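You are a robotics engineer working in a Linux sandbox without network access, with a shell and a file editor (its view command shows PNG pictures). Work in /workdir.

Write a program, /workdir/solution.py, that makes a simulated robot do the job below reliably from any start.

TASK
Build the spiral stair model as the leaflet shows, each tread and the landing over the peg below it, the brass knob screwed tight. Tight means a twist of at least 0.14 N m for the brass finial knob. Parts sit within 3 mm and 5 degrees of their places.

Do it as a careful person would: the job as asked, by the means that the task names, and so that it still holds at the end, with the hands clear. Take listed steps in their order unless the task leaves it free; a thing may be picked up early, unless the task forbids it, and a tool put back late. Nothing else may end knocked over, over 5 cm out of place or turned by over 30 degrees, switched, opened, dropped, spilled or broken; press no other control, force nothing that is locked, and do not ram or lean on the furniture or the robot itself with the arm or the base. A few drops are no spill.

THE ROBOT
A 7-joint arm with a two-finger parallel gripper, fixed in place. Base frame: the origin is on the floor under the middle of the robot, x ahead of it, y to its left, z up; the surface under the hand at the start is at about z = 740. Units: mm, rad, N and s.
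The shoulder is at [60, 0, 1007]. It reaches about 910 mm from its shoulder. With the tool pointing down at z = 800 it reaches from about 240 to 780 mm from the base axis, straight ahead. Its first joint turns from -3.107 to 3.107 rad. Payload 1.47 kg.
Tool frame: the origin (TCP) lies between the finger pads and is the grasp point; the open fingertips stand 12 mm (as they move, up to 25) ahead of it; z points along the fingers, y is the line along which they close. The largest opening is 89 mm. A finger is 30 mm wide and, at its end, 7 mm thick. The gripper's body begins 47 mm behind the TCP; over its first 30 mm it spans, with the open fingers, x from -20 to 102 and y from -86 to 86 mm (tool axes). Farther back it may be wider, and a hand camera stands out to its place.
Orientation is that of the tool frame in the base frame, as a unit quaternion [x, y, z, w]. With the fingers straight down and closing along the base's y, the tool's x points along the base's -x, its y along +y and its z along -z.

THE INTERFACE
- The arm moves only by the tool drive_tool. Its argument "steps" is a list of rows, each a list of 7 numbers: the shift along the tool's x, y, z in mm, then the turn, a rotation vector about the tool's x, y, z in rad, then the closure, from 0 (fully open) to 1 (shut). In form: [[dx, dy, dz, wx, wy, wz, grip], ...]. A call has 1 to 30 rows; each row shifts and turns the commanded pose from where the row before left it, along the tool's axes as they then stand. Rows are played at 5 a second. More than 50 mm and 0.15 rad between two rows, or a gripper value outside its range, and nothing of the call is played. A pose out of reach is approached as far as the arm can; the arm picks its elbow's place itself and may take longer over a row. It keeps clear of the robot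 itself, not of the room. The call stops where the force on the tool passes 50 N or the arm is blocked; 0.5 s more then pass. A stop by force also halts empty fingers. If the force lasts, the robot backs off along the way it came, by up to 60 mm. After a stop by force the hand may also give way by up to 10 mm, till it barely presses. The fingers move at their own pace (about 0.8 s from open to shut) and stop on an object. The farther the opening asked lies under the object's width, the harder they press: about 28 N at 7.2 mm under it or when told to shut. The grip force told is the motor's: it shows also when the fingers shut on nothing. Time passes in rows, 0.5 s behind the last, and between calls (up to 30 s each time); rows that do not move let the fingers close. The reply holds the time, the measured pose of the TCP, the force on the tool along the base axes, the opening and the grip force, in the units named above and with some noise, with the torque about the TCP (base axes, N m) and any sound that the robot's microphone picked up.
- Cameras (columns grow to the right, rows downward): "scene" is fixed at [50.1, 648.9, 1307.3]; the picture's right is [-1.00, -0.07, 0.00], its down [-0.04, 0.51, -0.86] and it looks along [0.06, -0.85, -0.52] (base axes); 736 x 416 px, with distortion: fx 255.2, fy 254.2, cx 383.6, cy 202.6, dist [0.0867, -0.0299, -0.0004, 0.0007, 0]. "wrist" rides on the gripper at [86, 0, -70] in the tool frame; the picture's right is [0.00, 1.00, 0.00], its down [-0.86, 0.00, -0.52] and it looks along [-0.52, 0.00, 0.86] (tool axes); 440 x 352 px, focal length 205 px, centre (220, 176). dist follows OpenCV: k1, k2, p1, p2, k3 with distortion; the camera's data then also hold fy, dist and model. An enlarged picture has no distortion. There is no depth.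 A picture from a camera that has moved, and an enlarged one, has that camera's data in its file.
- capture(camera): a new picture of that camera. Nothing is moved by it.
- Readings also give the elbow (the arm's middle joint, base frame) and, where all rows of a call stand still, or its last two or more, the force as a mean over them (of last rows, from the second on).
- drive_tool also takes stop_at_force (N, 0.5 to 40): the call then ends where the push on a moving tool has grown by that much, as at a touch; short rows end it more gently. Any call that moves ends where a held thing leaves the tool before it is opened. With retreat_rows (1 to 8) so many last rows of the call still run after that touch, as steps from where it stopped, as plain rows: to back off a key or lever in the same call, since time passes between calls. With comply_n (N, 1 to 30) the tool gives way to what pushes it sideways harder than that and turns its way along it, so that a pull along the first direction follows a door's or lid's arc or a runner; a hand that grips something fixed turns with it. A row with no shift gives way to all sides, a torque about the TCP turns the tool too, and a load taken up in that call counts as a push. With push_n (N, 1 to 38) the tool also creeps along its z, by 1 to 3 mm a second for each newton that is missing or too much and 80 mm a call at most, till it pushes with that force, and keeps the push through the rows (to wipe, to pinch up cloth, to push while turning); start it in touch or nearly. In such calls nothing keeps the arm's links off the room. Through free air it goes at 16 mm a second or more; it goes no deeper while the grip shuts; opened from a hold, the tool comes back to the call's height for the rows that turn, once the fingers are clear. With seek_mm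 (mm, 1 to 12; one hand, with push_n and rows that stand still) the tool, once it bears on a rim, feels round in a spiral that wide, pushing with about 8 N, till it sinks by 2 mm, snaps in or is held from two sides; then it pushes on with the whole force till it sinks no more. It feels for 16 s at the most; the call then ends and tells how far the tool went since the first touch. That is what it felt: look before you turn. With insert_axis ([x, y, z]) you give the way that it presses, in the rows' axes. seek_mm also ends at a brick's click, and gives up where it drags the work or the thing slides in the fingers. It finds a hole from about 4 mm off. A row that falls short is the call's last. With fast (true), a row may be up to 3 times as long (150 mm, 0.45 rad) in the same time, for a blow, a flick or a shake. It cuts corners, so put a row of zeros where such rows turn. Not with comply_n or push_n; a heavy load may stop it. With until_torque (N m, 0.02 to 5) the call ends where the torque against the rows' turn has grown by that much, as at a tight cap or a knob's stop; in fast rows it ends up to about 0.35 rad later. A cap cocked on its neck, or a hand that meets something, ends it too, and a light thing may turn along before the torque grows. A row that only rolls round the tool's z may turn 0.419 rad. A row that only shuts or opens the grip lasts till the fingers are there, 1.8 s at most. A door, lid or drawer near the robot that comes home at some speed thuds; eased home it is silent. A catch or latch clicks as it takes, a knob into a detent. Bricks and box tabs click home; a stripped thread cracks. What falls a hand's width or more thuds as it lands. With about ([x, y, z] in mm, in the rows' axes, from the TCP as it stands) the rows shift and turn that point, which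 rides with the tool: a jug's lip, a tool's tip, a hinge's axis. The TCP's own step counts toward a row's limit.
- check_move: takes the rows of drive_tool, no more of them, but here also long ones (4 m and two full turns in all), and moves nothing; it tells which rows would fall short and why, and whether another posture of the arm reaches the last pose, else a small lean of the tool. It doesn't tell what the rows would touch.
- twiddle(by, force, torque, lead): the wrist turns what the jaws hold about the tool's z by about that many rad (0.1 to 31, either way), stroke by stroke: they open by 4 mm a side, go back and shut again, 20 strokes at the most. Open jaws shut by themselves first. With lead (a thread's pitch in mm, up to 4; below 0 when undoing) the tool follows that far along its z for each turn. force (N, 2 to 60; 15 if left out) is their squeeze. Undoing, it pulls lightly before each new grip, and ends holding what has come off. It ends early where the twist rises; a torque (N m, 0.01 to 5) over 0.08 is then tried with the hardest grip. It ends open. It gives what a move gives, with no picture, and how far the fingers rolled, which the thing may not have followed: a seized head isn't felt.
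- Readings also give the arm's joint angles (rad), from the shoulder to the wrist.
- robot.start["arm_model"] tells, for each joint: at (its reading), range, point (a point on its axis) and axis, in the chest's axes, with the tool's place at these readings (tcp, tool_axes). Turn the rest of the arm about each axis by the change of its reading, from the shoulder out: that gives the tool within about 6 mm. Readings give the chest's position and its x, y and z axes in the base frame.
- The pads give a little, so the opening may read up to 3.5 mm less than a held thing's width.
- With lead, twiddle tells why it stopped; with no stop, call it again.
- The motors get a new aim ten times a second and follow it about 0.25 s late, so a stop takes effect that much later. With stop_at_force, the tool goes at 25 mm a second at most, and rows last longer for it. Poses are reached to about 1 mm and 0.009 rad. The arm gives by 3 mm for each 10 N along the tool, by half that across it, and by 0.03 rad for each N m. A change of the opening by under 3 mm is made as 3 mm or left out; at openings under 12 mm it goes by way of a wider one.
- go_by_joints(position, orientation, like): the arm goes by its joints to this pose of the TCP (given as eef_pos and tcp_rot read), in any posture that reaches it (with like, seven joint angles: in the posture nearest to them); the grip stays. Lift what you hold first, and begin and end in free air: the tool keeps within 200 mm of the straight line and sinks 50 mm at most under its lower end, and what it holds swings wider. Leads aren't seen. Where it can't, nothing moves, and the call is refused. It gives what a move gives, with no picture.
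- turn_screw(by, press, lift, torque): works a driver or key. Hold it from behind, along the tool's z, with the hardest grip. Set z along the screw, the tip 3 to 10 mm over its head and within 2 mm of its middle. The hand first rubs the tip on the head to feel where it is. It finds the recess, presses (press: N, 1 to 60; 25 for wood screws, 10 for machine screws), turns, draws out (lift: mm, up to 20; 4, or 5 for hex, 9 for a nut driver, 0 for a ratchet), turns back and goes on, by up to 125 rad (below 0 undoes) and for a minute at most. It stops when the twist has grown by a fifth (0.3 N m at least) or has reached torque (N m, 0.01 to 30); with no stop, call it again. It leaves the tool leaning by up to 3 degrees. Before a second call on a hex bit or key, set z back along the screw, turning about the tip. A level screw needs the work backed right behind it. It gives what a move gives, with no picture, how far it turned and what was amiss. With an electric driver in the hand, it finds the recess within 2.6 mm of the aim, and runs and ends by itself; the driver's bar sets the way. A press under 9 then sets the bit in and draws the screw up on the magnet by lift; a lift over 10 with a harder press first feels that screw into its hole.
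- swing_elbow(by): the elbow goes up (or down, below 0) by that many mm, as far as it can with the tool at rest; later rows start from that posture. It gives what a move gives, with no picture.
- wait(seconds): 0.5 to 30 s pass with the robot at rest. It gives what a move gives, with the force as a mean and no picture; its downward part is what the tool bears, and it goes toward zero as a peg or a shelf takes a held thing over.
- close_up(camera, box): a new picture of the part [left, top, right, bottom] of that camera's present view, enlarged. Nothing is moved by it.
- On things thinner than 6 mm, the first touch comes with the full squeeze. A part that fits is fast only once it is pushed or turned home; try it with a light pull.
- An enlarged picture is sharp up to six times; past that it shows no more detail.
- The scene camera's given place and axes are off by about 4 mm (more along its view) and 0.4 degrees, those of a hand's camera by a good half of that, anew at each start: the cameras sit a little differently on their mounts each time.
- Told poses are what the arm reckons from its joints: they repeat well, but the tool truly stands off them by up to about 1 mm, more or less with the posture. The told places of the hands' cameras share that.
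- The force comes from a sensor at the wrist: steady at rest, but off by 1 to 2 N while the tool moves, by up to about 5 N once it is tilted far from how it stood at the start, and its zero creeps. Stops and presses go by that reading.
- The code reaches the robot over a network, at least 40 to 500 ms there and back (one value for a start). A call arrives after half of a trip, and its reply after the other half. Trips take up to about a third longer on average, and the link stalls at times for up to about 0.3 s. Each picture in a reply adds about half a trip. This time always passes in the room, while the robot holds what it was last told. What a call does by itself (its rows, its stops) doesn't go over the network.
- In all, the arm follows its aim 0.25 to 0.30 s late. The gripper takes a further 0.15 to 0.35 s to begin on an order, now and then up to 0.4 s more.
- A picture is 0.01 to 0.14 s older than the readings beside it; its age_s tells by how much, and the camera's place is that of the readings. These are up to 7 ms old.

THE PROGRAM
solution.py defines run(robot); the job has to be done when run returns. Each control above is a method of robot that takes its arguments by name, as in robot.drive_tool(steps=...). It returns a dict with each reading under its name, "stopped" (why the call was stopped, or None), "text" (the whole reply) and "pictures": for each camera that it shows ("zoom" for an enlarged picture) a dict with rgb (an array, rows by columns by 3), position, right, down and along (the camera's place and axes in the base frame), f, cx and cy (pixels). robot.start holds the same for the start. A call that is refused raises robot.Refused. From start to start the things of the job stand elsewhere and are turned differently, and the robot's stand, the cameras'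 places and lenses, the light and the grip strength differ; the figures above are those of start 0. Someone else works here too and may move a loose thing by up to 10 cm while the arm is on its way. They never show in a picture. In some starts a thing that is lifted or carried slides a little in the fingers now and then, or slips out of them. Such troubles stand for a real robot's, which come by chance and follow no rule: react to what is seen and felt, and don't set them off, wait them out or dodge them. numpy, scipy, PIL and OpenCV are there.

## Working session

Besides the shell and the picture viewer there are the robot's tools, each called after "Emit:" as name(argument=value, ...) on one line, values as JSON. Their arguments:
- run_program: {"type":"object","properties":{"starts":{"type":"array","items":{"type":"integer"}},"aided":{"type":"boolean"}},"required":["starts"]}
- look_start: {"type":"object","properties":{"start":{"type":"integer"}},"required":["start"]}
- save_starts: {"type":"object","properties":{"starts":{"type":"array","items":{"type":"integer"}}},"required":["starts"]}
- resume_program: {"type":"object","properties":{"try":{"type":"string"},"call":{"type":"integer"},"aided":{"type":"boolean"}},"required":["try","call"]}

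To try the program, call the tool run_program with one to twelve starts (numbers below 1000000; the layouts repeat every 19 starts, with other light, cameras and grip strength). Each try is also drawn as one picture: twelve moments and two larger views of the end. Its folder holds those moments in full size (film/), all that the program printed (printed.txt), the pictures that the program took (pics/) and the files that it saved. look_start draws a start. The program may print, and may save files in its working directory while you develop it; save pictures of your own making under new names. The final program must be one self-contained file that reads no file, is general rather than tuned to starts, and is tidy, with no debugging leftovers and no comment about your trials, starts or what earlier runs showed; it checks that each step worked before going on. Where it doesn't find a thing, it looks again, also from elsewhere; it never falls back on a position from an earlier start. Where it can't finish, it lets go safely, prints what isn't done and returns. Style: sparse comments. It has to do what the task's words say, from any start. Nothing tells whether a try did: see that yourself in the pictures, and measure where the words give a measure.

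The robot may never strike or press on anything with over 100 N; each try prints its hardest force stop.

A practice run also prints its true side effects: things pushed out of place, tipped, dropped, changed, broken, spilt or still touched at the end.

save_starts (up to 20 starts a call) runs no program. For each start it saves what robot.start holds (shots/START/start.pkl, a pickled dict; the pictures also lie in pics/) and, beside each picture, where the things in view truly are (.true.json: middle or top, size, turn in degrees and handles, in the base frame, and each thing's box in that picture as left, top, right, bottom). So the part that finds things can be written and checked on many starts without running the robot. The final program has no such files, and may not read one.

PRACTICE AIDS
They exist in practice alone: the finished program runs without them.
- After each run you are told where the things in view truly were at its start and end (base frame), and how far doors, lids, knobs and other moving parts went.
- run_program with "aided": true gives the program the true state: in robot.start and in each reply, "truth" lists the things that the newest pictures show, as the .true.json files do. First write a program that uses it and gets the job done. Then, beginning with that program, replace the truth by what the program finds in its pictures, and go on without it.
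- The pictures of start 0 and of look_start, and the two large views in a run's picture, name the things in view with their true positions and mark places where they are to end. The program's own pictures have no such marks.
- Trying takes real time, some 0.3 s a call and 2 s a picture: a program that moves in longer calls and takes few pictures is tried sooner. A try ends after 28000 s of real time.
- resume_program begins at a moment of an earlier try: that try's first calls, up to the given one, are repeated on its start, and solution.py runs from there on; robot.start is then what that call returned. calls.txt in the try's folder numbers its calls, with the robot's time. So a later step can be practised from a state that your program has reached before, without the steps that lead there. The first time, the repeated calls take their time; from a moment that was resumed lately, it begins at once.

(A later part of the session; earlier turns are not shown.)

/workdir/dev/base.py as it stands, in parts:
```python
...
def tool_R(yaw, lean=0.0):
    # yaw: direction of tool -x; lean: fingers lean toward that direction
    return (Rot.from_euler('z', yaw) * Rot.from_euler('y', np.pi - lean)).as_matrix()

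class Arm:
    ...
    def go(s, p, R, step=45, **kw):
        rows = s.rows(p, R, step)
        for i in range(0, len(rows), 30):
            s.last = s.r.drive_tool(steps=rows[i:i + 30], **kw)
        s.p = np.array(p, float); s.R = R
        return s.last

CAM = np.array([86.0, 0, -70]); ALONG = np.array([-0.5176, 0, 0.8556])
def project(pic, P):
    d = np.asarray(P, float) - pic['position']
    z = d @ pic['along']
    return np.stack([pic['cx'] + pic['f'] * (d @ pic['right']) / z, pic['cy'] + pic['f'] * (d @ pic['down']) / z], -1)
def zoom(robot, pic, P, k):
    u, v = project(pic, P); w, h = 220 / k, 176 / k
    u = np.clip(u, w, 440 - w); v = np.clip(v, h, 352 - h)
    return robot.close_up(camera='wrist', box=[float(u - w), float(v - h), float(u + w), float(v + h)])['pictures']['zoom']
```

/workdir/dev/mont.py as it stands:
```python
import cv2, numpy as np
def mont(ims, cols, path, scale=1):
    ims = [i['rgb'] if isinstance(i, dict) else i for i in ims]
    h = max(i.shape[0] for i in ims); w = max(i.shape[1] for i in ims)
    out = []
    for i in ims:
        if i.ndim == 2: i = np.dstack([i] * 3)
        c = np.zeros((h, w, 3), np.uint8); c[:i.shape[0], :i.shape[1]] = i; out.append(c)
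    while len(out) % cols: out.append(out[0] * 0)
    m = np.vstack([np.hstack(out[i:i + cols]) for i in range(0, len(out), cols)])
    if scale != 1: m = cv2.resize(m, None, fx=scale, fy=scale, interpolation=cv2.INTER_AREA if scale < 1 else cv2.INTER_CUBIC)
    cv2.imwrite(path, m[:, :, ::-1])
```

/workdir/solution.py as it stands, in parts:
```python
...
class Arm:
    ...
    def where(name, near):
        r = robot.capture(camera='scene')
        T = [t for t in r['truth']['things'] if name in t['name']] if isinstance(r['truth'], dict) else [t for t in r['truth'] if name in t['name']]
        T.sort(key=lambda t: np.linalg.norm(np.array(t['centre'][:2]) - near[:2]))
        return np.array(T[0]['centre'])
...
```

View /workdir/pics/m.png

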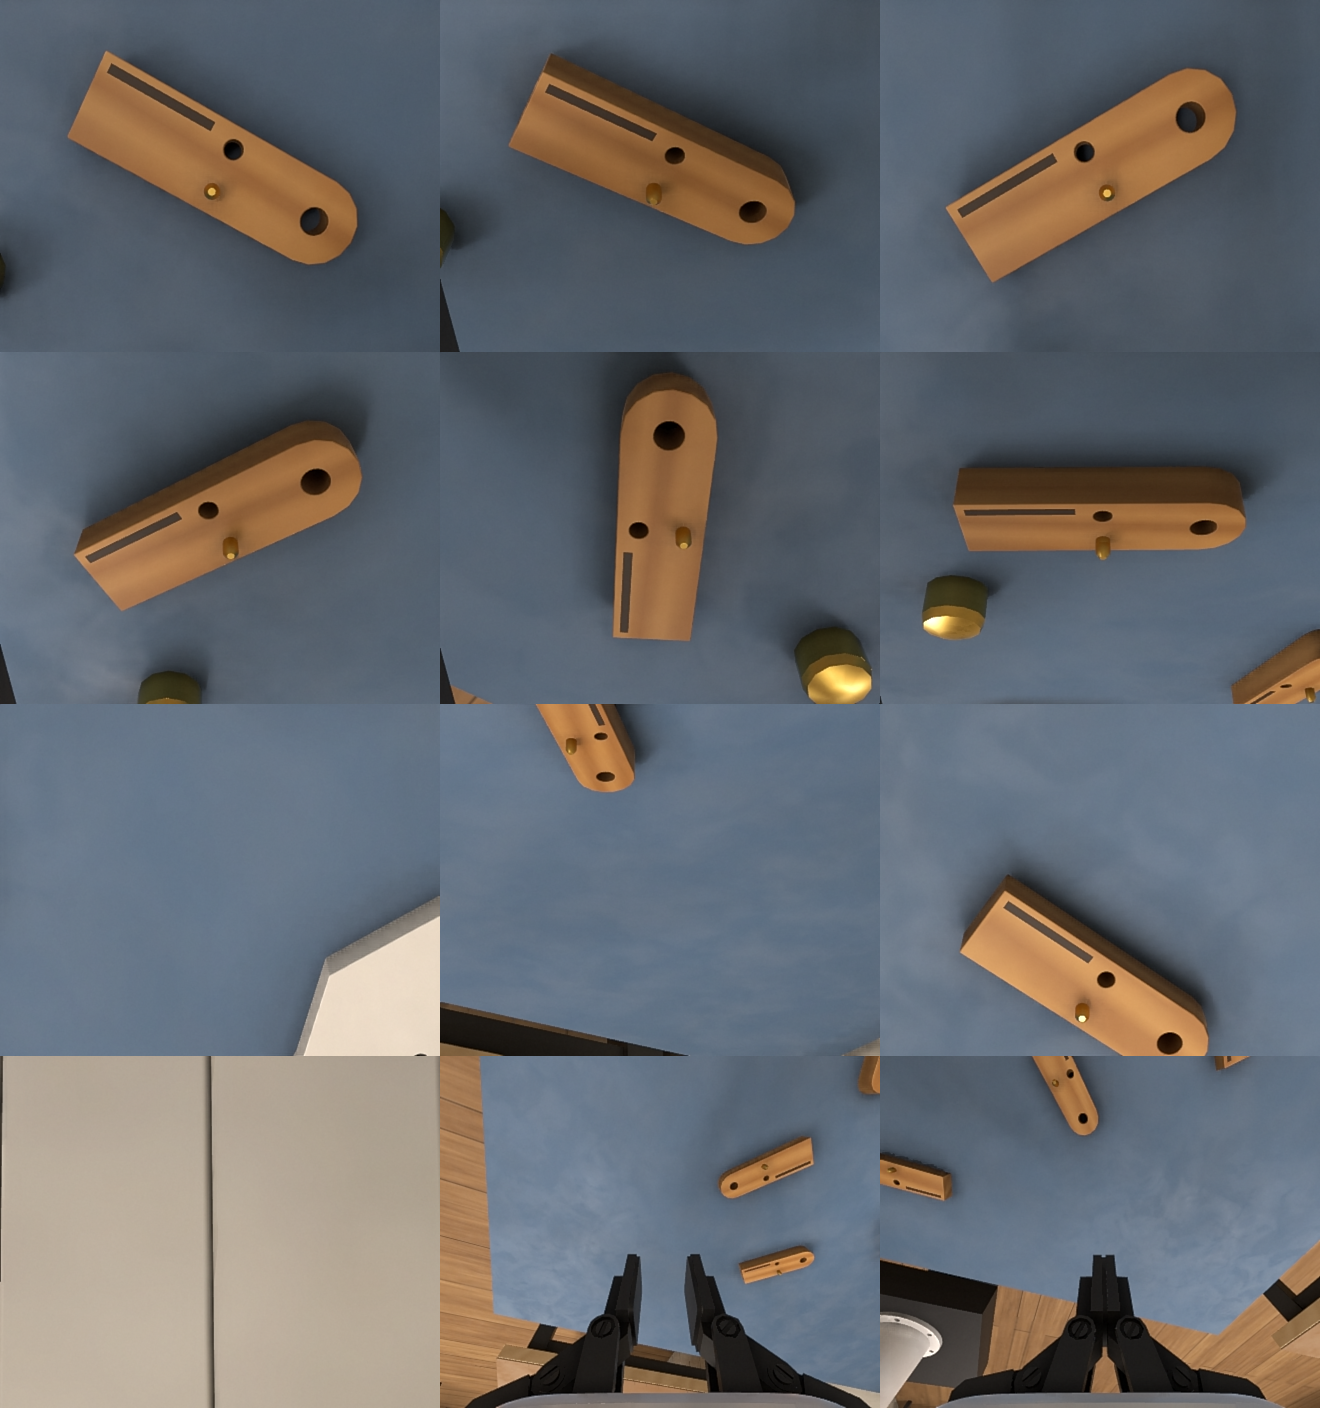

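View /workdir/pics/m2.png

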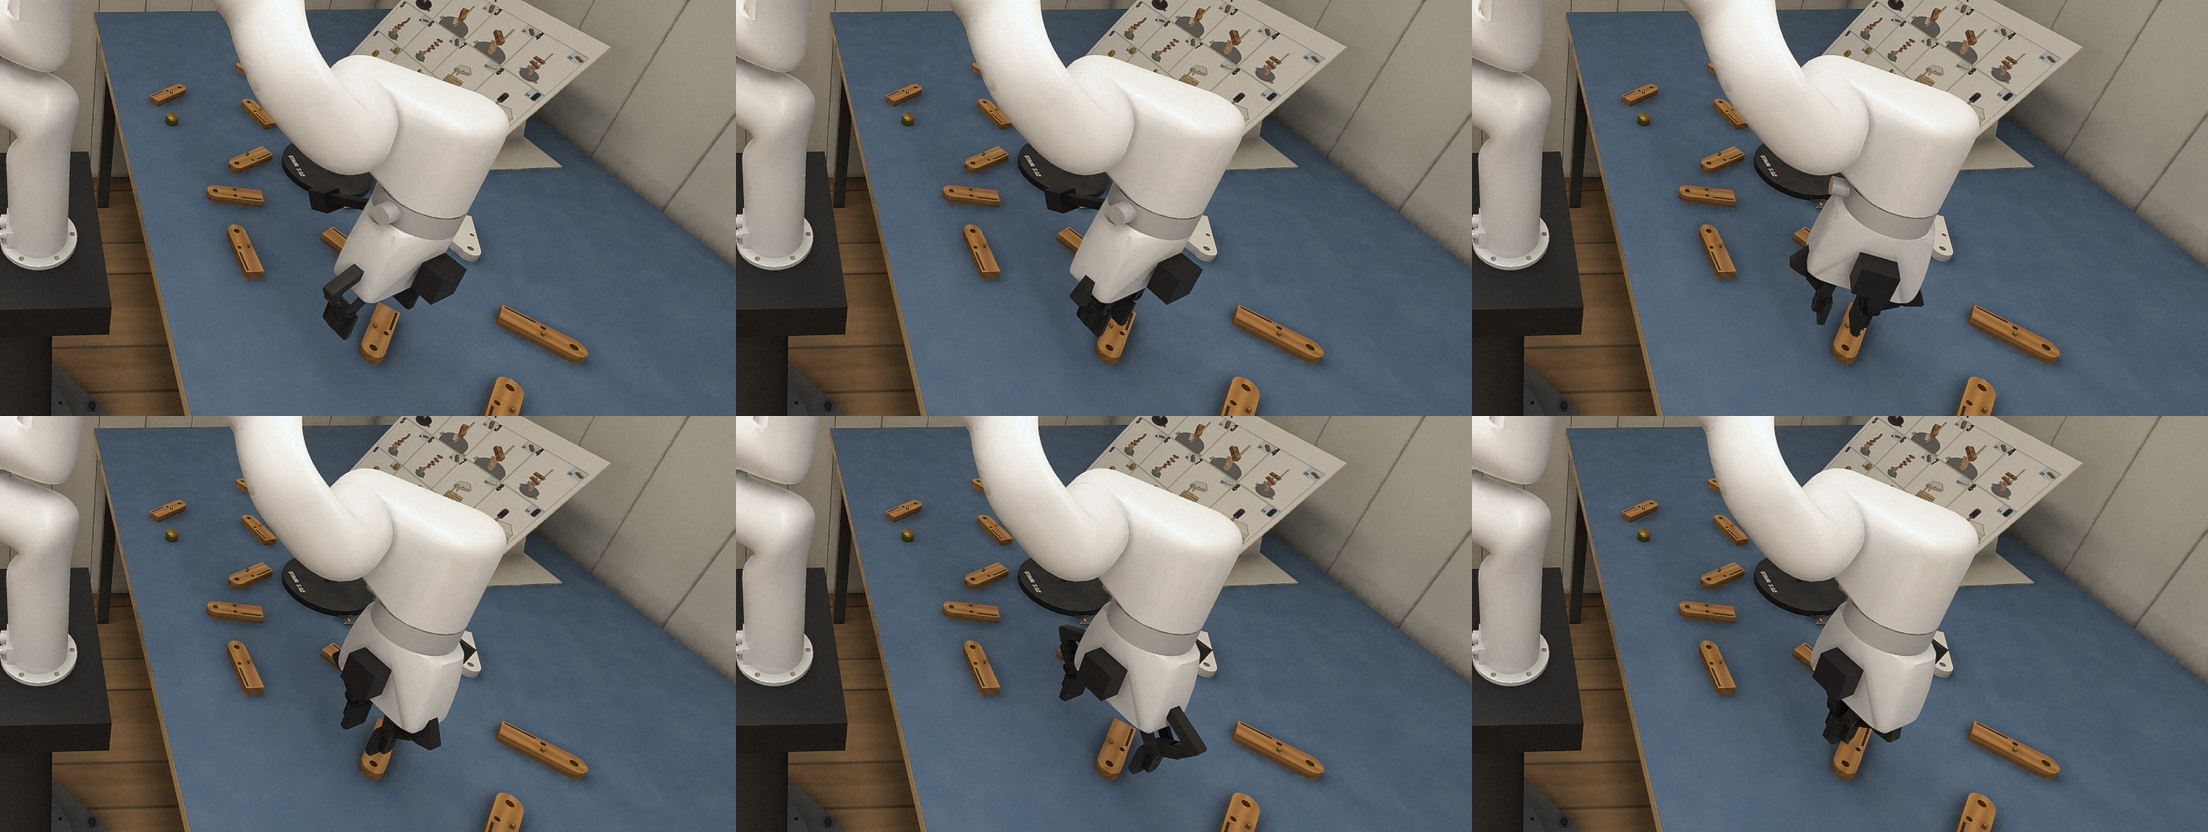

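```bash
cd /workdir; cat >> dev/mont.py <<'EOF'
def proj(pic, P):
    d = np.asarray(P, float) - pic['position']; z = d @ pic['along']
    return np.stack([pic['cx'] + pic['f'] * (d @ pic['right']) / z, pic['cy'] + pic['f'] * (d @ pic['down']) / z], -1)
def rect(pic, o, ex, ey, xr, yr, s, grid=10):
    xs = np.arange(xr[0], xr[1], 1 / s); ys = np.arange(yr[1], yr[0], -1 / s)
    X, Y = np.meshgrid(xs, ys)
    uv = proj(pic, np.array(o) + X[..., None] * np.array(ex) + Y[..., None] * np.array(ey)).astype(np.float32) - 0.5
    im = cv2.remap(pic['rgb'], uv[..., 0], uv[..., 1], cv2.INTER_CUBIC)
    if grid:
        ov = im.copy()
        for x in range(int(np.ceil(xr[0] / grid)) * grid, int(xr[1]), grid):
            u = int(round((x - xr[0]) * s)); cv2.line(ov, (u, 0), (u, im.shape[0]), (0, 255, 0), 1); cv2.putText(im, str(x), (u + 1, 10), 0, 0.35, (255, 255, 0)); cv2.putText(ov, str(x), (u + 1, 10), 0, 0.35, (255, 255, 0))
        for y in range(int(np.ceil(yr[0] / grid)) * grid, int(yr[1]), grid):
            v = int(round((yr[1] - y) * s)); cv2.line(ov, (0, v), (im.shape[1], v), (0, 255, 0), 1); cv2.putText(im, str(y), (1, v - 1), 0, 0.35, (255, 255, 0)); cv2.putText(ov, str(y), (1, v - 1), 0, 0.35, (255, 255, 0))
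        im = cv2.addWeighted(im, 0.75, ov, 0.25, 0)
    return im
def dirs(deg):
    a = np.radians(deg); return np.array([np.cos(a), np.sin(a), 0]), np.array([-np.sin(a), np.cos(a), 0])
EOF
python3 -c "
import sys,pickle;sys.path.insert(0,'dev')
from mont import *
o=pickle.load(open('runs/006_start2/out.pkl','rb'))
o4=pickle.load(open('runs/004_start2/out.pkl','rb'))
ex,ey=dirs(-147)
c=np.array([363,402,755.])-33*ex
a=[rect(o['tread'][i],c,ex,ey,(-25,90),(-22,22),7) for i in (0,2)]
ex,ey=dirs(64)
c=np.array([742,-14,755.])-33*ex
b=[rect(o4['landing'][i],c,ex,ey,(-25,90),(-35,35),7) for i in (1,3)]
cv2.imwrite('pics/m.png',np.vstack([np.hstack(a),np.hstack(b)])[:,:,::-1])
ex,ey=dirs(0)
mont([rect(o4['base'][i],[0,0,752],ex,ey,(500,740),(0,240),3,20) for i in (1,7)],2,'pics/m2.png')
"
```

```text
(no output)
```

View /workdir/pics/m.png

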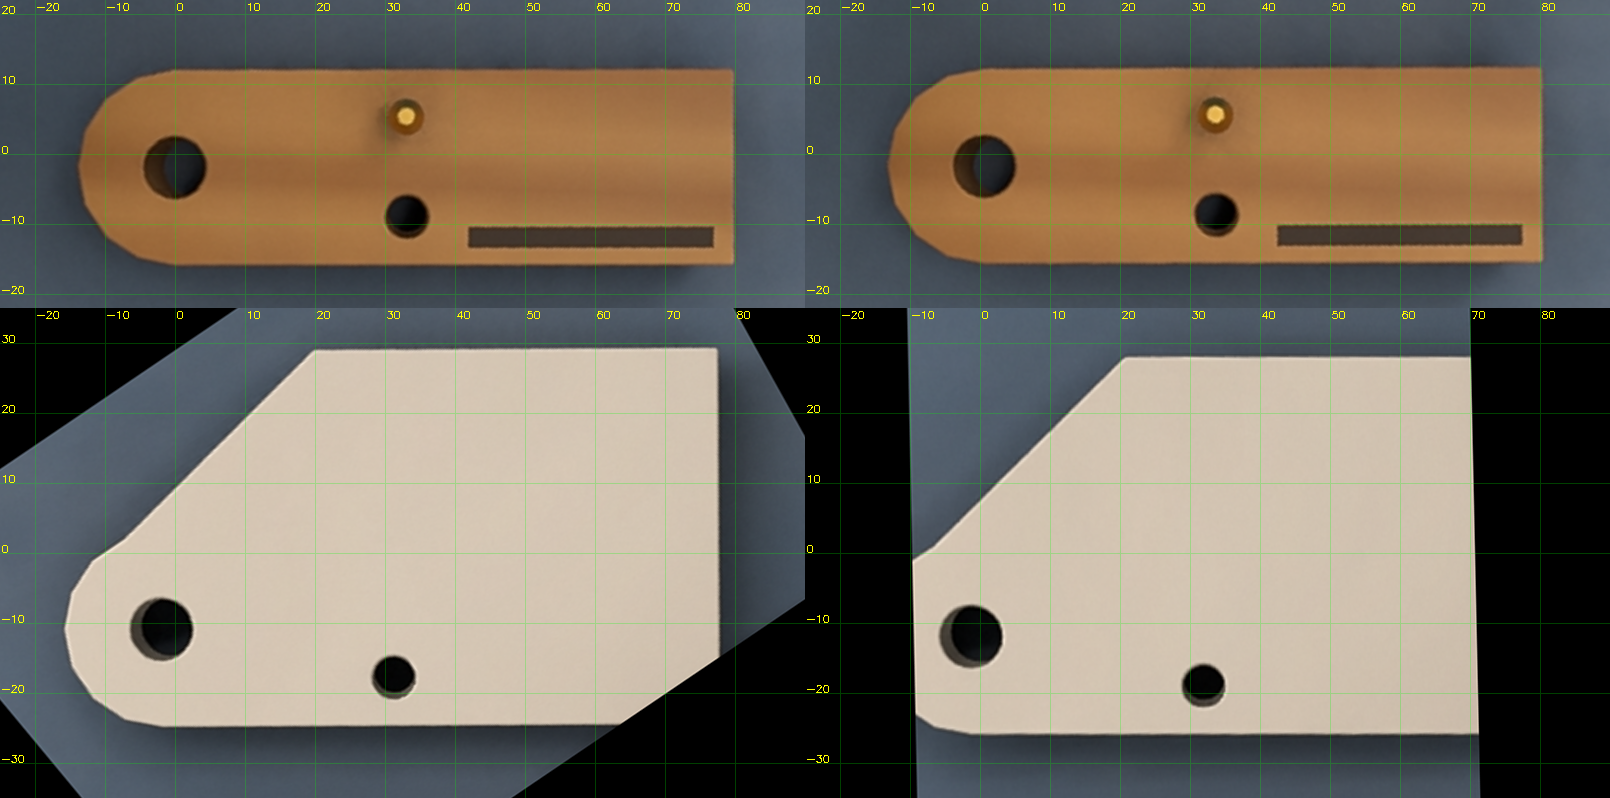

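View /workdir/pics/m2.png

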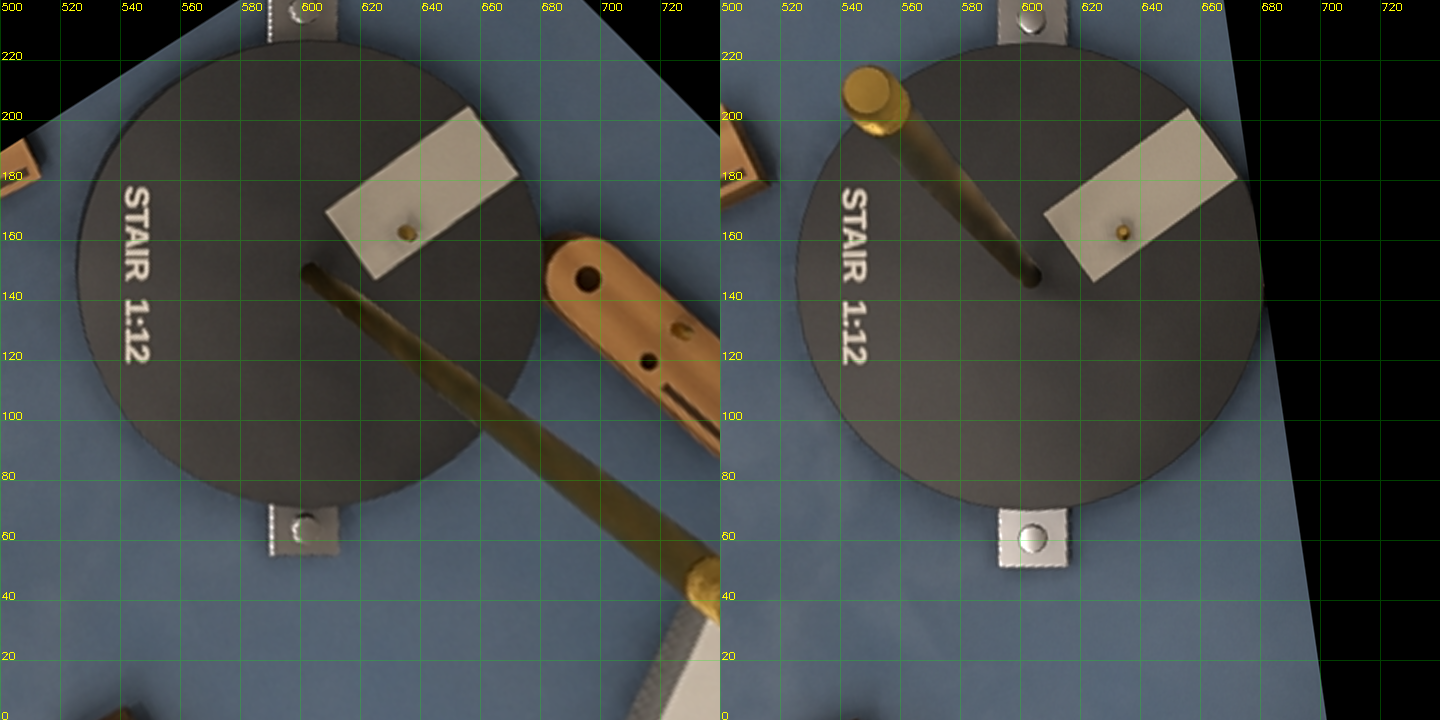

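```bash
cd /workdir; cat > dev/maps.py <<'EOF'
import sys,pickle,json;sys.path.insert(0,'dev')
from mont import *
def projd(pic,P):
    d = np.asarray(P, float) - pic['position']; z = d @ pic['along']
    x=(d@pic['right'])/z; y=(d@pic['down'])/z
    if 'dist' in pic:
        k1,k2,p1,p2,k3=pic['dist']; r2=x*x+y*y; g=1+k1*r2+k2*r2*r2+k3*r2**3
        x,y=x*g+2*p1*x*y+p2*(r2+2*x*x),y*g+p1*(r2+2*y*y)+2*p2*x*y
        x=np.where(r2>3,-99,x)
    return np.stack([pic['cx']+pic['f']*x,pic['cy']+pic.get('fy',pic['f'])*y],-1)
ims=[];B={}
for i in range(19):
    s=pickle.load(open(f'shots/{i}/start.pkl','rb'))
    X,Y=np.meshgrid(np.arange(250,1050,2.),np.arange(700,-560,-2.))
    pic=s['pictures']['scene']
    uv=projd(pic,np.dstack([X,Y,X*0+750])).astype(np.float32)-.5
    im=cv2.remap(pic['rgb'],uv[...,0],uv[...,1],cv2.INTER_CUBIC)
    f=im.astype(float); tab=np.median(f[150:480,50:300].reshape(-1,3),0)
    dark=((f[...,2]<0.62*tab[2])&(f.sum(2)>10)).astype(np.float32)
    k=cv2.getStructuringElement(cv2.MORPH_ELLIPSE,(79,79)).astype(np.float32)
    sc=cv2.filter2D(dark,-1,k/k.sum()); sc[:,:100]=0; sc[:,260:]=0; sc[:180]=0; sc[450:]=0
    v,u=np.unravel_index(sc.argmax(),sc.shape); B[i]=(X[v,u],Y[v,u])
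    print(i,B[i],round(np.hypot(X[v,u]-60,Y[v,u])),round(sc.max(),2))
    im=np.clip(f*130/tab[2],0,255).astype(np.uint8)
    cv2.circle(im,(u,v),39,(0,255,0),1); cv2.circle(im,(int((60-250)/2),350),362,(255,0,0),1)
    cv2.putText(im,str(i),(5,25),0,0.9,(255,255,0),2)
    ims.append(im[20:610])
pickle.dump(B,open('dev/bases.pkl','wb'))
mont(ims[:10],5,'pics/m.png',0.9); mont(ims[10:],5,'pics/m2.png',0.9)
EOF
python3 dev/maps.py
```

```text
0 (np.float64(596.0), np.float64(54.0)) 539 0.86
1 (np.float64(624.0), np.float64(-64.0)) 568 0.86
2 (np.float64(604.0), np.float64(148.0)) 564 0.9
3 (np.float64(602.0), np.float64(152.0)) 563 0.89
4 (np.float64(600.0), np.float64(204.0)) 577 0.87
5 (np.float64(606.0), np.float64(92.0)) 554 0.89
6 (np.float64(600.0), np.float64(-48.0)) 542 0.92
7 (np.float64(592.0), np.float64(-2.0)) 532 0.89
8 (np.float64(598.0), np.float64(-50.0)) 540 0.85
9 (np.float64(604.0), np.float64(102.0)) 553 0.86
10 (np.float64(602.0), np.float64(106.0)) 552 0.86
11 (np.float64(618.0), np.float64(46.0)) 560 0.87
12 (np.float64(600.0), np.float64(94.0)) 548 0.89
13 (np.float64(600.0), np.float64(-52.0)) 542 0.9
14 (np.float64(596.0), np.float64(152.0)) 557 0.89
15 (np.float64(602.0), np.float64(142.0)) 560 0.9
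16 (np.float64(600.0), np.float64(38.0)) 541 0.88
17 (np.float64(602.0), np.float64(138.0)) 559 0.87
18 (np.float64(600.0), np.float64(54.0)) 543 0.87
```

View /workdir/pics/m.png

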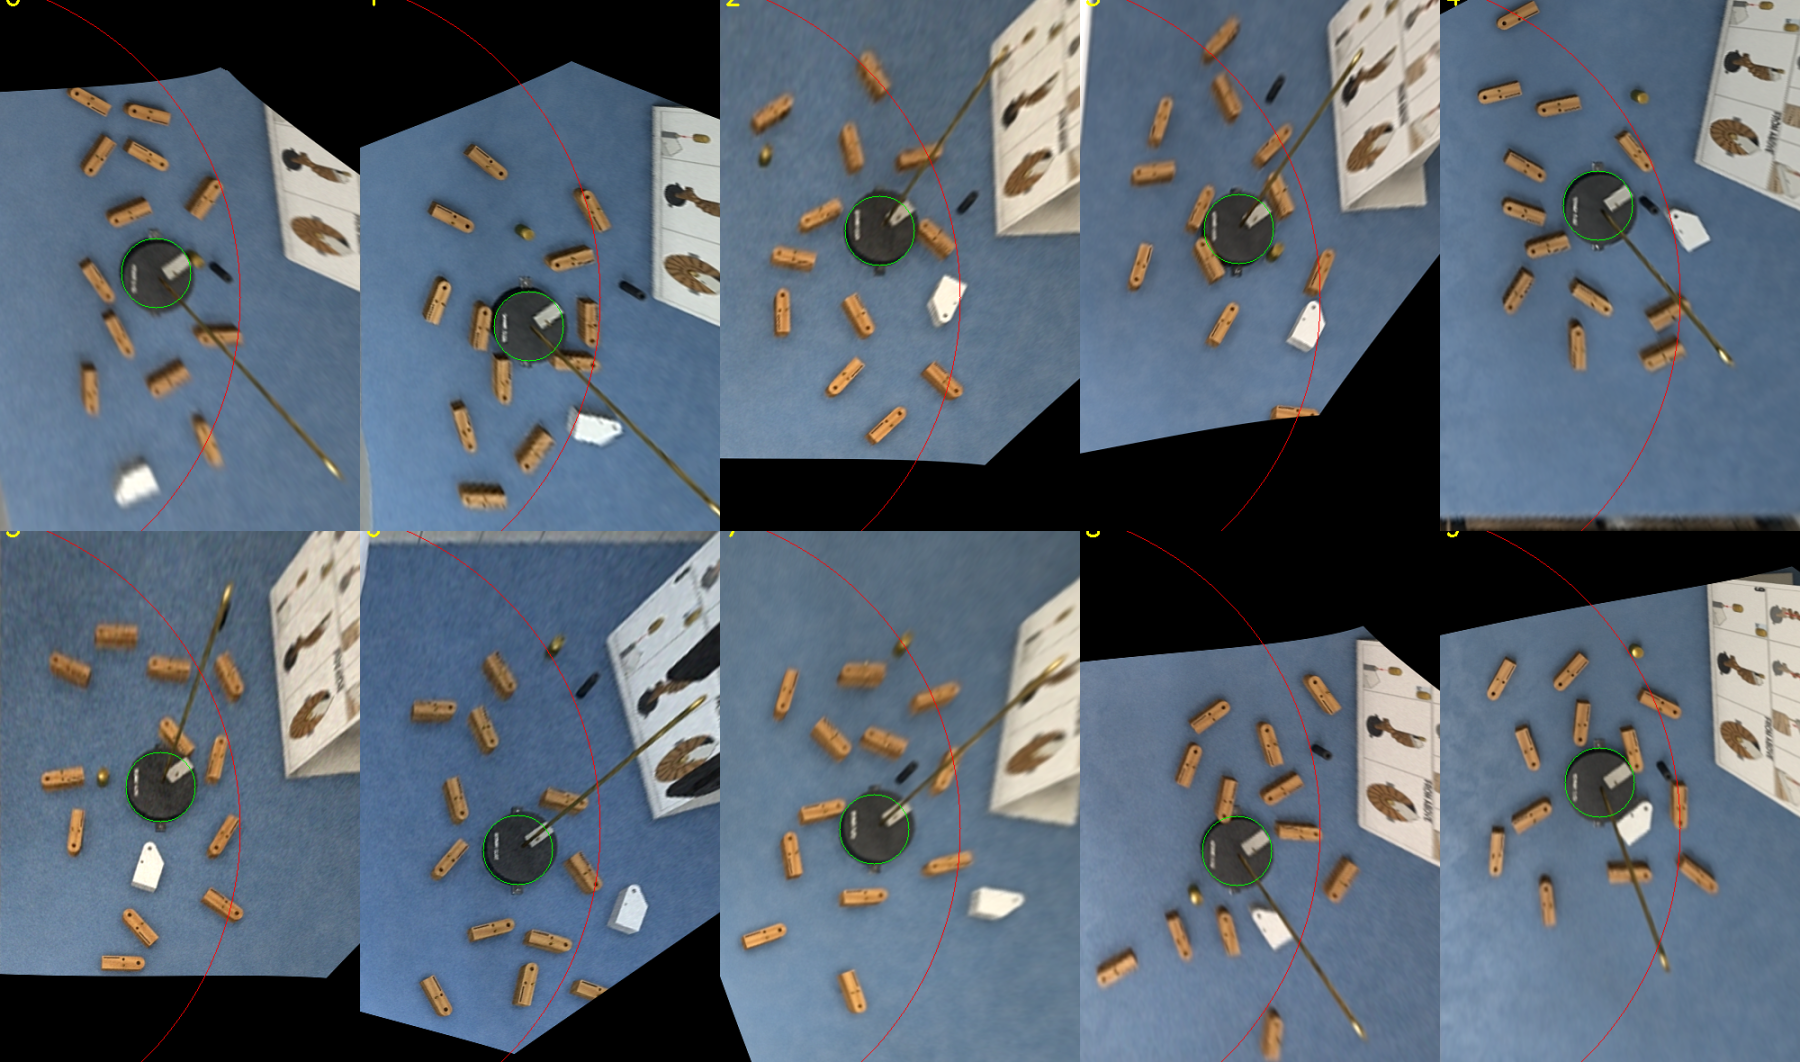

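View /workdir/pics/m2.png

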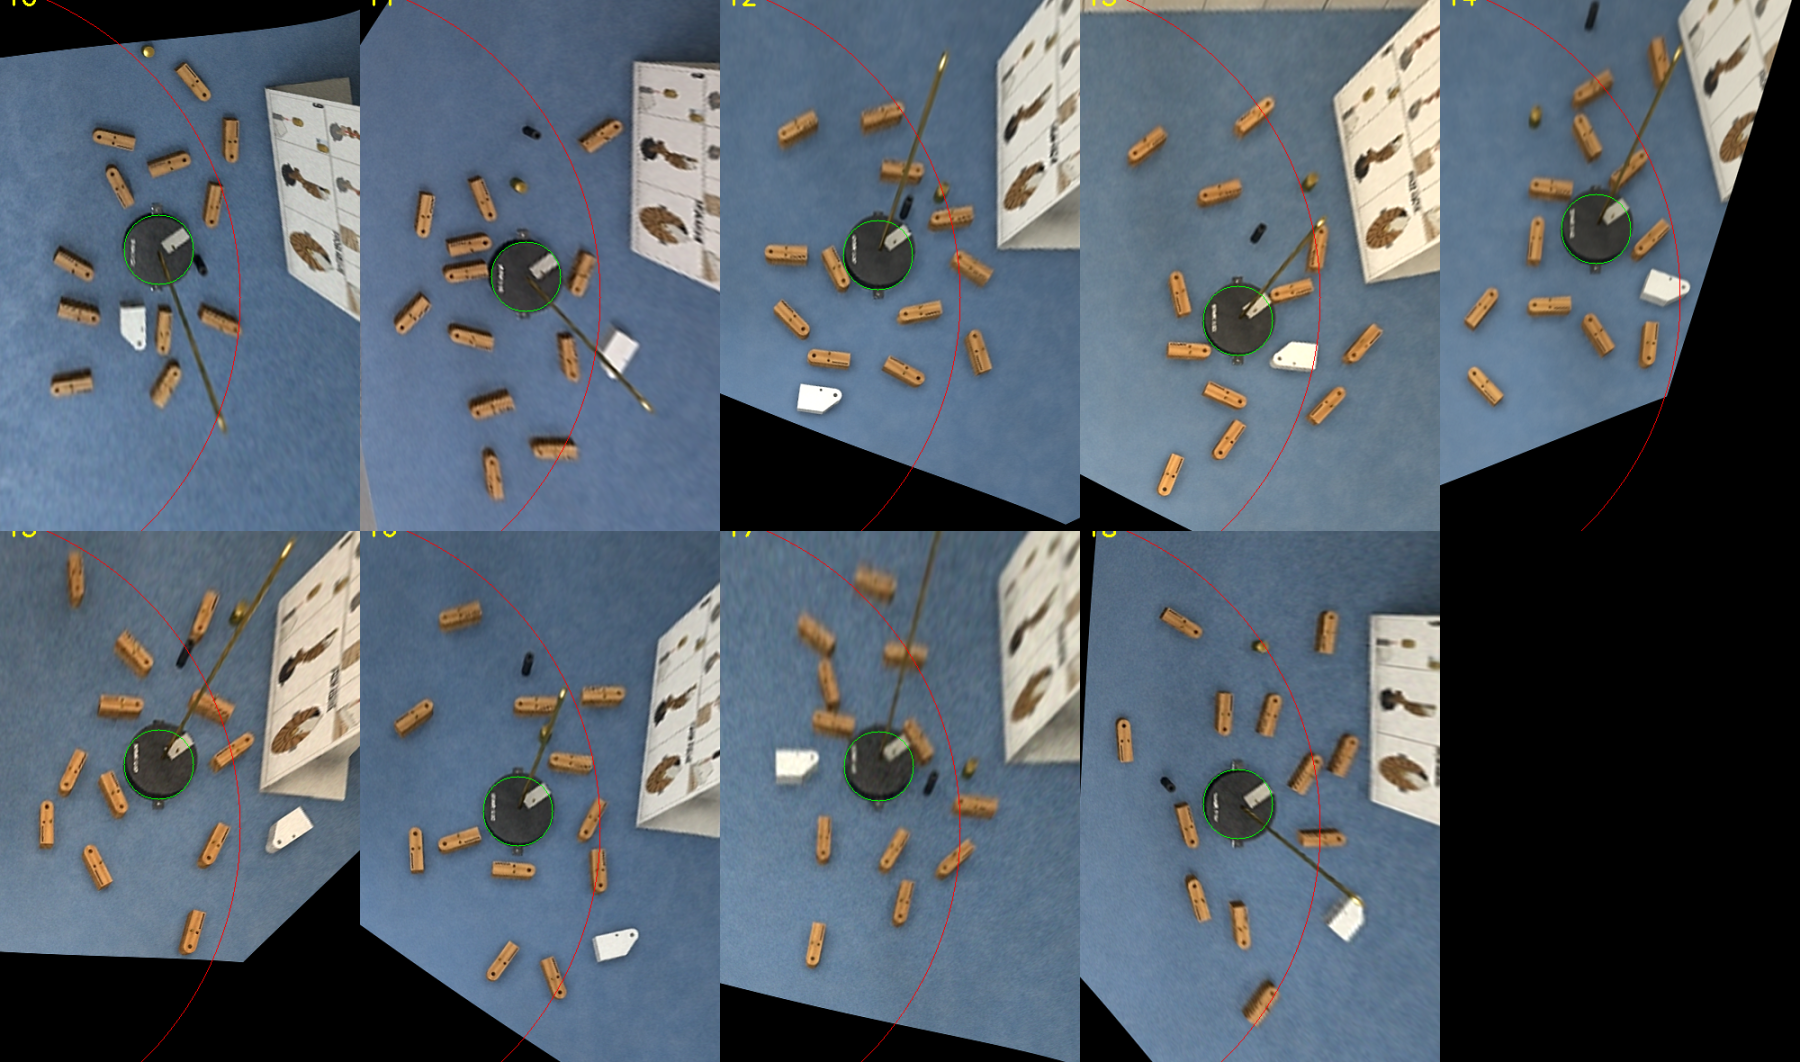

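```bash
cd /workdir; cat > dev/kin.py <<'EOF'
SHOULDER = np.array([60.0, 0.0, 1007.0])
UPPER, UPPER_OFF, FORE, FORE_OFF, WRIST_OFF, HAND = 293.0, 52.5, 342.5, 77.5, 76.0, 246.8
Q_MIN = np.array([-3.054, -2.024, -3.054, -0.052, -3.054, -1.658, -3.054])
Q_MAX = np.array([3.054, 2.059, 3.054, 3.159, 3.054, 3.106, 3.054])


def dot(a, b):
    return (a * b).sum(-1)


def unit(a):
    return a / np.maximum(np.linalg.norm(a, axis=-1, keepdims=True), 1e-9)


def spin(v, axis, angle):
    """Turns v about an axis that is square to it."""
    return v * np.cos(angle)[..., None] + np.cross(axis, v) * np.sin(angle)[..., None]


def angle_about(a, b, axis):
    return np.arctan2(dot(np.cross(a, b), axis), dot(a, b))


def forward(q):
    """Frames (origin, axes) of the forearm, the wrist link and the tool."""
    q = np.moveaxis(np.asarray(q, float), -1, 0)
    up = np.array([0.0, 0.0, 1.0])
    a2 = spin(np.array([0.0, 1.0, 0.0]), up, q[0])
    a3 = spin(up, a2, q[1])
    a4 = spin(a2, a3, q[2])
    elbow = SHOULDER + UPPER * a3 + UPPER_OFF * np.cross(a4, a3)
    a5 = spin(a3, a4, q[3])
    wrist = elbow + FORE * a5 - FORE_OFF * np.cross(a4, a5)
    a6 = spin(a4, a5, q[4])
    z = spin(a5, a6, q[5])
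    out = np.cross(z, a6)
    x = spin(out, z, q[6])
    return ((wrist, np.stack([np.cross(a6, a5), a6, a5], -1)),
            (wrist, np.stack([-out, a6, z], -1)),
            (wrist + WRIST_OFF * out + HAND * z, np.stack([x, np.cross(z, x), z], -1)))


def inverse(p, R, q7):
    """All postures for a tool pose, four for each angle of the last joint; NaN where there is none."""
    q7 = np.asarray(q7, float)[:, None, None]
    sign6, sign2 = np.array([1.0, -1.0])[:, None], np.array([1.0, -1.0])
    z = R[:, 2]
    out = spin(R[:, 0], z, -q7)
    a6 = np.cross(out, z)
    wrist = p - HAND * z - WRIST_OFF * out
    d = np.linalg.norm(wrist - SHOULDER, axis=-1)
    line = unit(wrist - SHOULDER)
    l1, l2 = np.hypot(UPPER, UPPER_OFF), np.hypot(FORE, FORE_OFF)
    with np.errstate(invalid='ignore'):
        at_wrist = np.arccos((d * d + l2 * l2 - l1 * l1) / (2 * d * l2)) + np.arctan2(FORE_OFF, FORE)
        at_shoulder = np.arccos((d * d + l1 * l1 - l2 * l2) / (2 * d * l1)) + np.arctan2(UPPER_OFF, UPPER)
        a, b = dot(out, line), dot(z, line)
        q6 = np.arctan2(a, b) + sign6 * np.arccos(np.cos(at_wrist) / np.hypot(a, b))
    q6 = (q6 + np.pi) % (2 * np.pi) - np.pi
    a5 = spin(z, a6, -q6)
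    a4 = unit(np.cross(line, a5))
    a3 = spin(line, a4, -at_shoulder)
    q1 = np.arctan2(sign2 * a3[..., 1], sign2 * a3[..., 0])
    q2 = sign2 * np.arccos(np.clip(a3[..., 2], -1, 1))
    q3 = angle_about(np.stack([-np.sin(q1), np.cos(q1), 0 * q1], -1), a4, a3)
    q = np.broadcast_arrays(q1, q2, q3, at_wrist + at_shoulder, angle_about(a4, a6, a5), q6, q7)
    return np.stack(q, -1).reshape(-1, 7)
EOF
cat > dev/t_kin.py <<'EOF'
exec(open('dev/base.py').read()); exec(open('dev/kin.py').read())
for i in range(0,19,3):
    s=pickle.load(open(f'shots/{i}/start.pkl','rb'))
    q=np.array(s['joint angles']); p,R=forward(q)[2]
    Q=inverse(p,R,[q[6]])
    print((p-s['eef_pos']).round(1),Rot.from_matrix(R).as_quat().round(3),np.nanmin(np.abs(Q-q).max(1)).round(5), [np.abs(forward(x)[2][0]-p).max().round(4) for x in Q])
print(forward([0.572, -0.323, -0.246, 2.496, -1.349, 0.553, -1.459])[2][0], [534.5, 99.7, 1008.3])
print(forward([1.92, 0.311, -2.07, 1.939, 0.278, 1.365, -2.51])[2][0])
EOF
python3 dev/t_kin.py
cat dev/base.py dev/kin.py > solution.py; cat >> solution.py <<'EOF'

def best_q(p, R):
    Q = inverse(np.array(p, float), R, np.arange(-3.0, 3.0, 0.01))
    Q = Q[((Q > Q_MIN) & (Q < Q_MAX)).all(1)]
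    return Q[np.argmin(Q[:, 2] ** 2 + 0.1 * Q[:, 4] ** 2 + 0.1 * Q[:, 0] ** 2)]

def run(robot):
    a = Arm(robot)
    out = {'hand': [], 'tip': []}
    def jq(q):
        p, R = forward(q)[2]
        r = robot.go_by_joints(position=p.tolist(), orientation=Rot.from_matrix(R).as_quat().tolist(), like=list(map(float, q)))
        a.p, a.R = p, R
        print(r['time_s'], np.round(np.array(r['joint angles']) - q, 3), np.round(np.array(r['eef_pos']) - p, 1), r['stopped'])
        return r
    def shot(P, h=70):
        st = robot.wait(seconds=0.5)
        sc = robot.capture(camera='scene')['pictures']['scene']
        u, v = project(sc, P)
        z = robot.close_up(camera='scene', box=[float(u - h * 1.77), float(max(v - h, 0)), float(u + h * 1.77), float(max(v - h, 0) + 2 * h)])
        out['hand'].append((z['pictures']['zoom'], {k: v for k, v in st.items() if k not in ('pictures', 'truth')}))
    for yaw, g in ((np.pi, 0), (np.pi / 2, 0), (np.pi / 2, 0.5), (np.pi / 2, 0.7), (np.pi/2, 1.0)):
        jq(best_q([400, -150, 1060], tool_R(yaw)))
        a.grip = g; a.go(a.p, a.R)
        shot([400, -150, 1130], 75)
    a.grip = 0; a.go(a.p, a.R)
    for P in ([480, 0, 900], [380, -250, 900]):
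        jq(best_q([P[0], P[1], 1060], tool_R(np.pi / 2)))
        a.go(P, a.R)
        print(a.last['joint angles'], best_q(P, a.R).round(3))
        shot(forward(a.last['joint angles'])[0][0] - [30, 0, 0], 100)
        a.go([P[0], P[1], 1060], a.R)
    B = np.array([606, 92, 985.])
    for yaw, lean, back, h in ((1.5, 0, 20, 150), (1.5, 0.5, 170, 90), (-1.5, 0, 60, 150), (-1.0, 0.9, 190, 0)):
        R = tool_R(yaw, lean)
        p = B + [-back * np.cos(yaw), -back * np.sin(yaw), h] - R @ CAM
        if lean > 0.8: jq(best_q(p + [0, 0, 80], R)); a.go(p, R)
        else: jq(best_q(p, R))
        pic = robot.capture(camera='wrist')['pictures']['wrist']
        out['tip'].append(zoom(robot, pic, B, 6))
        out['tip'].append(zoom(robot, pic, [606, 92, 752], 3))
    pickle.dump(out, open('out.pkl', 'wb'))
EOF
```

```text
[ 0.6  0.3 -0.3] [-0.001  1.     0.    -0.   ] 0.0 [np.float64(0.0), np.float64(0.0), np.float64(0.0), np.float64(0.0)]
[ 0.  -0.1 -0.4] [ 0.001  1.    -0.002 -0.001] 0.0 [np.float64(0.0), np.float64(0.0), np.float64(0.0), np.float64(0.0)]
[ 0.2  0.3 -0.1] [-0.     1.     0.001 -0.001] 0.0 [np.float64(0.0), np.float64(0.0), np.float64(0.0), np.float64(0.0)]
[-0.3  0.2 -0.1] [ 0.     1.     0.    -0.001] 0.0 [np.float64(0.0), np.float64(0.0), np.float64(0.0), np.float64(0.0)]
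[-0.4 -0.  -0.5] [ 0.     1.    -0.001 -0.001] 0.0 [np.float64(0.0), np.float64(0.0), np.float64(0.0), np.float64(0.0)]
[-0.3  0.3  0.3] [-0.  1.  0. -0.] 0.0 [np.float64(0.0), np.float64(0.0), np.float64(0.0), np.float64(0.0)]
[-0.1  0.  -0.2] [-0.  1.  0.  0.] 0.0 [np.float64(0.0), np.float64(0.0), np.float64(0.0), np.float64(0.0)]
[ 534.77372619   99.4955391  1008.72519784] [534.5, 99.7, 1008.3]
[ 500.55792023    1.22074969 1049.07723359]
```

Emit:
run_program(starts=[5])

```text
start 5: the program ran to its end; ended at 60 s after 55 calls; force stops 0; side effects: none; picture: runs/007_start5/film.png
truly, at the start (base frame, mm): stair tread middle [621.0, 360.0, 751.0], turned -8.0 degrees; stair tread middle [553.0, -219.0, 751.0], turned -48.0 degrees; stair tread middle [384.0, 114.0, 751.0], turned 9.0 degrees; stair tread middle [413.0, -7.0, 751.0], turned 82.0 degrees; stair tread middle [758.0, 338.0, 751.0], turned 114.0 degrees; stair tread middle [517.0, -299.0, 751.0], turned 178.0 degrees; stair tread middle [504.0, 435.0, 751.0], turned -2.0 degrees; stair tread middle [740.0, -172.0, 751.0], turned 144.0 degrees; stair tread middle [401.0, 361.0, 751.0], turned -24.0 degrees; stair tread middle [728.0, 156.0, 751.0], turned -103.0 degrees; stair tread middle [636.0, 203.0, 751.0], turned -50.0 degrees; stair tread middle [740.0, -19.0, 751.0], turned 59.0 degrees; stair landing middle [578.0, -83.0, 747.0], turned -108.0 degrees; newel sleeve middle [739.0, 469.0, 754.0], turned 1.0 degrees; brass finial knob middle [474.0, 116.0, 750.0], turned 74.0 degrees
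truly, at the end (base frame, mm): stair tread middle [621.0, 360.0, 751.0], turned -8.0 degrees; stair tread middle [553.0, -219.0, 751.0], turned -48.0 degrees; stair tread middle [384.0, 114.0, 751.0], turned 9.0 degrees; stair tread middle [413.0, -7.0, 751.0], turned 82.0 degrees; stair tread middle [758.0, 338.0, 751.0], turned 114.0 degrees; stair tread middle [517.0, -299.0, 751.0], turned 178.0 degrees; stair tread middle [504.0, 435.0, 751.0], turned -2.0 degrees; stair tread middle [740.0, -172.0, 751.0], turned 144.0 degrees; stair tread middle [401.0, 361.0, 751.0], turned -24.0 degrees; stair tread middle [728.0, 156.0, 751.0], turned -103.0 degrees; stair tread middle [636.0, 203.0, 751.0], turned -50.0 degrees; stair tread middle [740.0, -19.0, 751.0], turned 59.0 degrees; stair landing middle [578.0, -83.0, 747.0], turned -108.0 degrees; brass finial knob middle [474.0, 116.0, 750.0], turned 74.0 degrees
2.7 [ 0.019 -0.002 -0.018  0.001 -0.005 -0.001  0.009] [-0.1 -0.5  0.1] None
8.3 [-0.041  0.     0.035 -0.001  0.012 -0.001 -0.013] [-0.  -0.1  0.1] None
12.1 [-0.041  0.     0.033 -0.001  0.012 -0.001 -0.015] [ 0.1 -0.3  0.2] None
16.7 [-0.041  0.     0.033 -0.001  0.012 -0.001 -0.015] [ 0.1 -0.2  0.2] None
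21.1 [-0.041  0.     0.033 -0.001  0.012 -0.001 -0.015] [ 0.1 -0.3  0.2] None
28.8 [-0.018 -0.001  0.013  0.002  0.002 -0.001 -0.006] [-0.  -1.  -0.4] None
[-0.026, -0.079, 0.024, 2.334, 0.002, 0.885, 1.566] [-1.000e-02 -7.800e-02  1.000e-02  2.333e+00  1.000e-03  8.870e-01
  1.570e+00]
37.1 [ 0.01  -0.001 -0.008  0.002 -0.002 -0.003  0.002] [ 0.  -0.1 -0.2] None
[-0.583, -0.122, -0.079, 2.381, -0.014, 0.883, 0.915] [-0.562 -0.124 -0.1    2.381 -0.016  0.883  0.92 ]
45.8 [-0.013 -0.002  0.014  0.003 -0.004 -0.005  0.002] [ 0.5 -0.8  0.4] None
49.1 [ 0.062  0.    -0.07  -0.001  0.013  0.005 -0.009] [0.  0.1 0.1] None
54.4 [-0.051  0.003  0.061 -0.003 -0.015  0.005  0.009] [-0.2 -0.2  0.1] None
57.5 [-0.104 -0.     0.112  0.002 -0.013  0.006  0.009] [-0.3  0.3  0.2] None
```

```bash
cd /workdir; cat runs/007_start5/calls.txt | head -12; python3 -c "
import sys,pickle;sys.path.insert(0,'dev')
from mont import *
exec(open('dev/kin.py').read())
o=pickle.load(open('runs/007_start5/out.pkl','rb'))
ims=[]
for i,(pic,st) in enumerate(o['hand'][:5]):
    p,R=forward(st['joint angles'])[2]
    print(st['width'])
    ims.append(rect(pic,st['eef_pos'],R[:,0] if i==0 else R[:,1],-R[:,2],(-110,120),(-40,200),2.4,20))
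mont(ims[:4],4,'pics/m.png')
ims=[]
for i,(pic,st) in enumerate(o['hand'][5:]):
    p,R=forward(st['joint angles'])[1]
    ims.append(pic['rgb'])
mont(ims,2,'pics/m2.png')
mont(o['tip'],4,'pics/m3.png')
"
```

```text
1 2.7 s go_by_joints
2 3.7 s drive_tool
3 4.9 s wait
4 5.1 s capture
5 5.5 s close_up
6 8.3 s go_by_joints
7 9.2 s drive_tool
8 10.5 s wait
9 10.7 s capture
10 11.0 s close_up
11 12.1 s go_by_joints
12 13.9 s drive_tool
88.7
88.7
44.7
26.7
0.0
```

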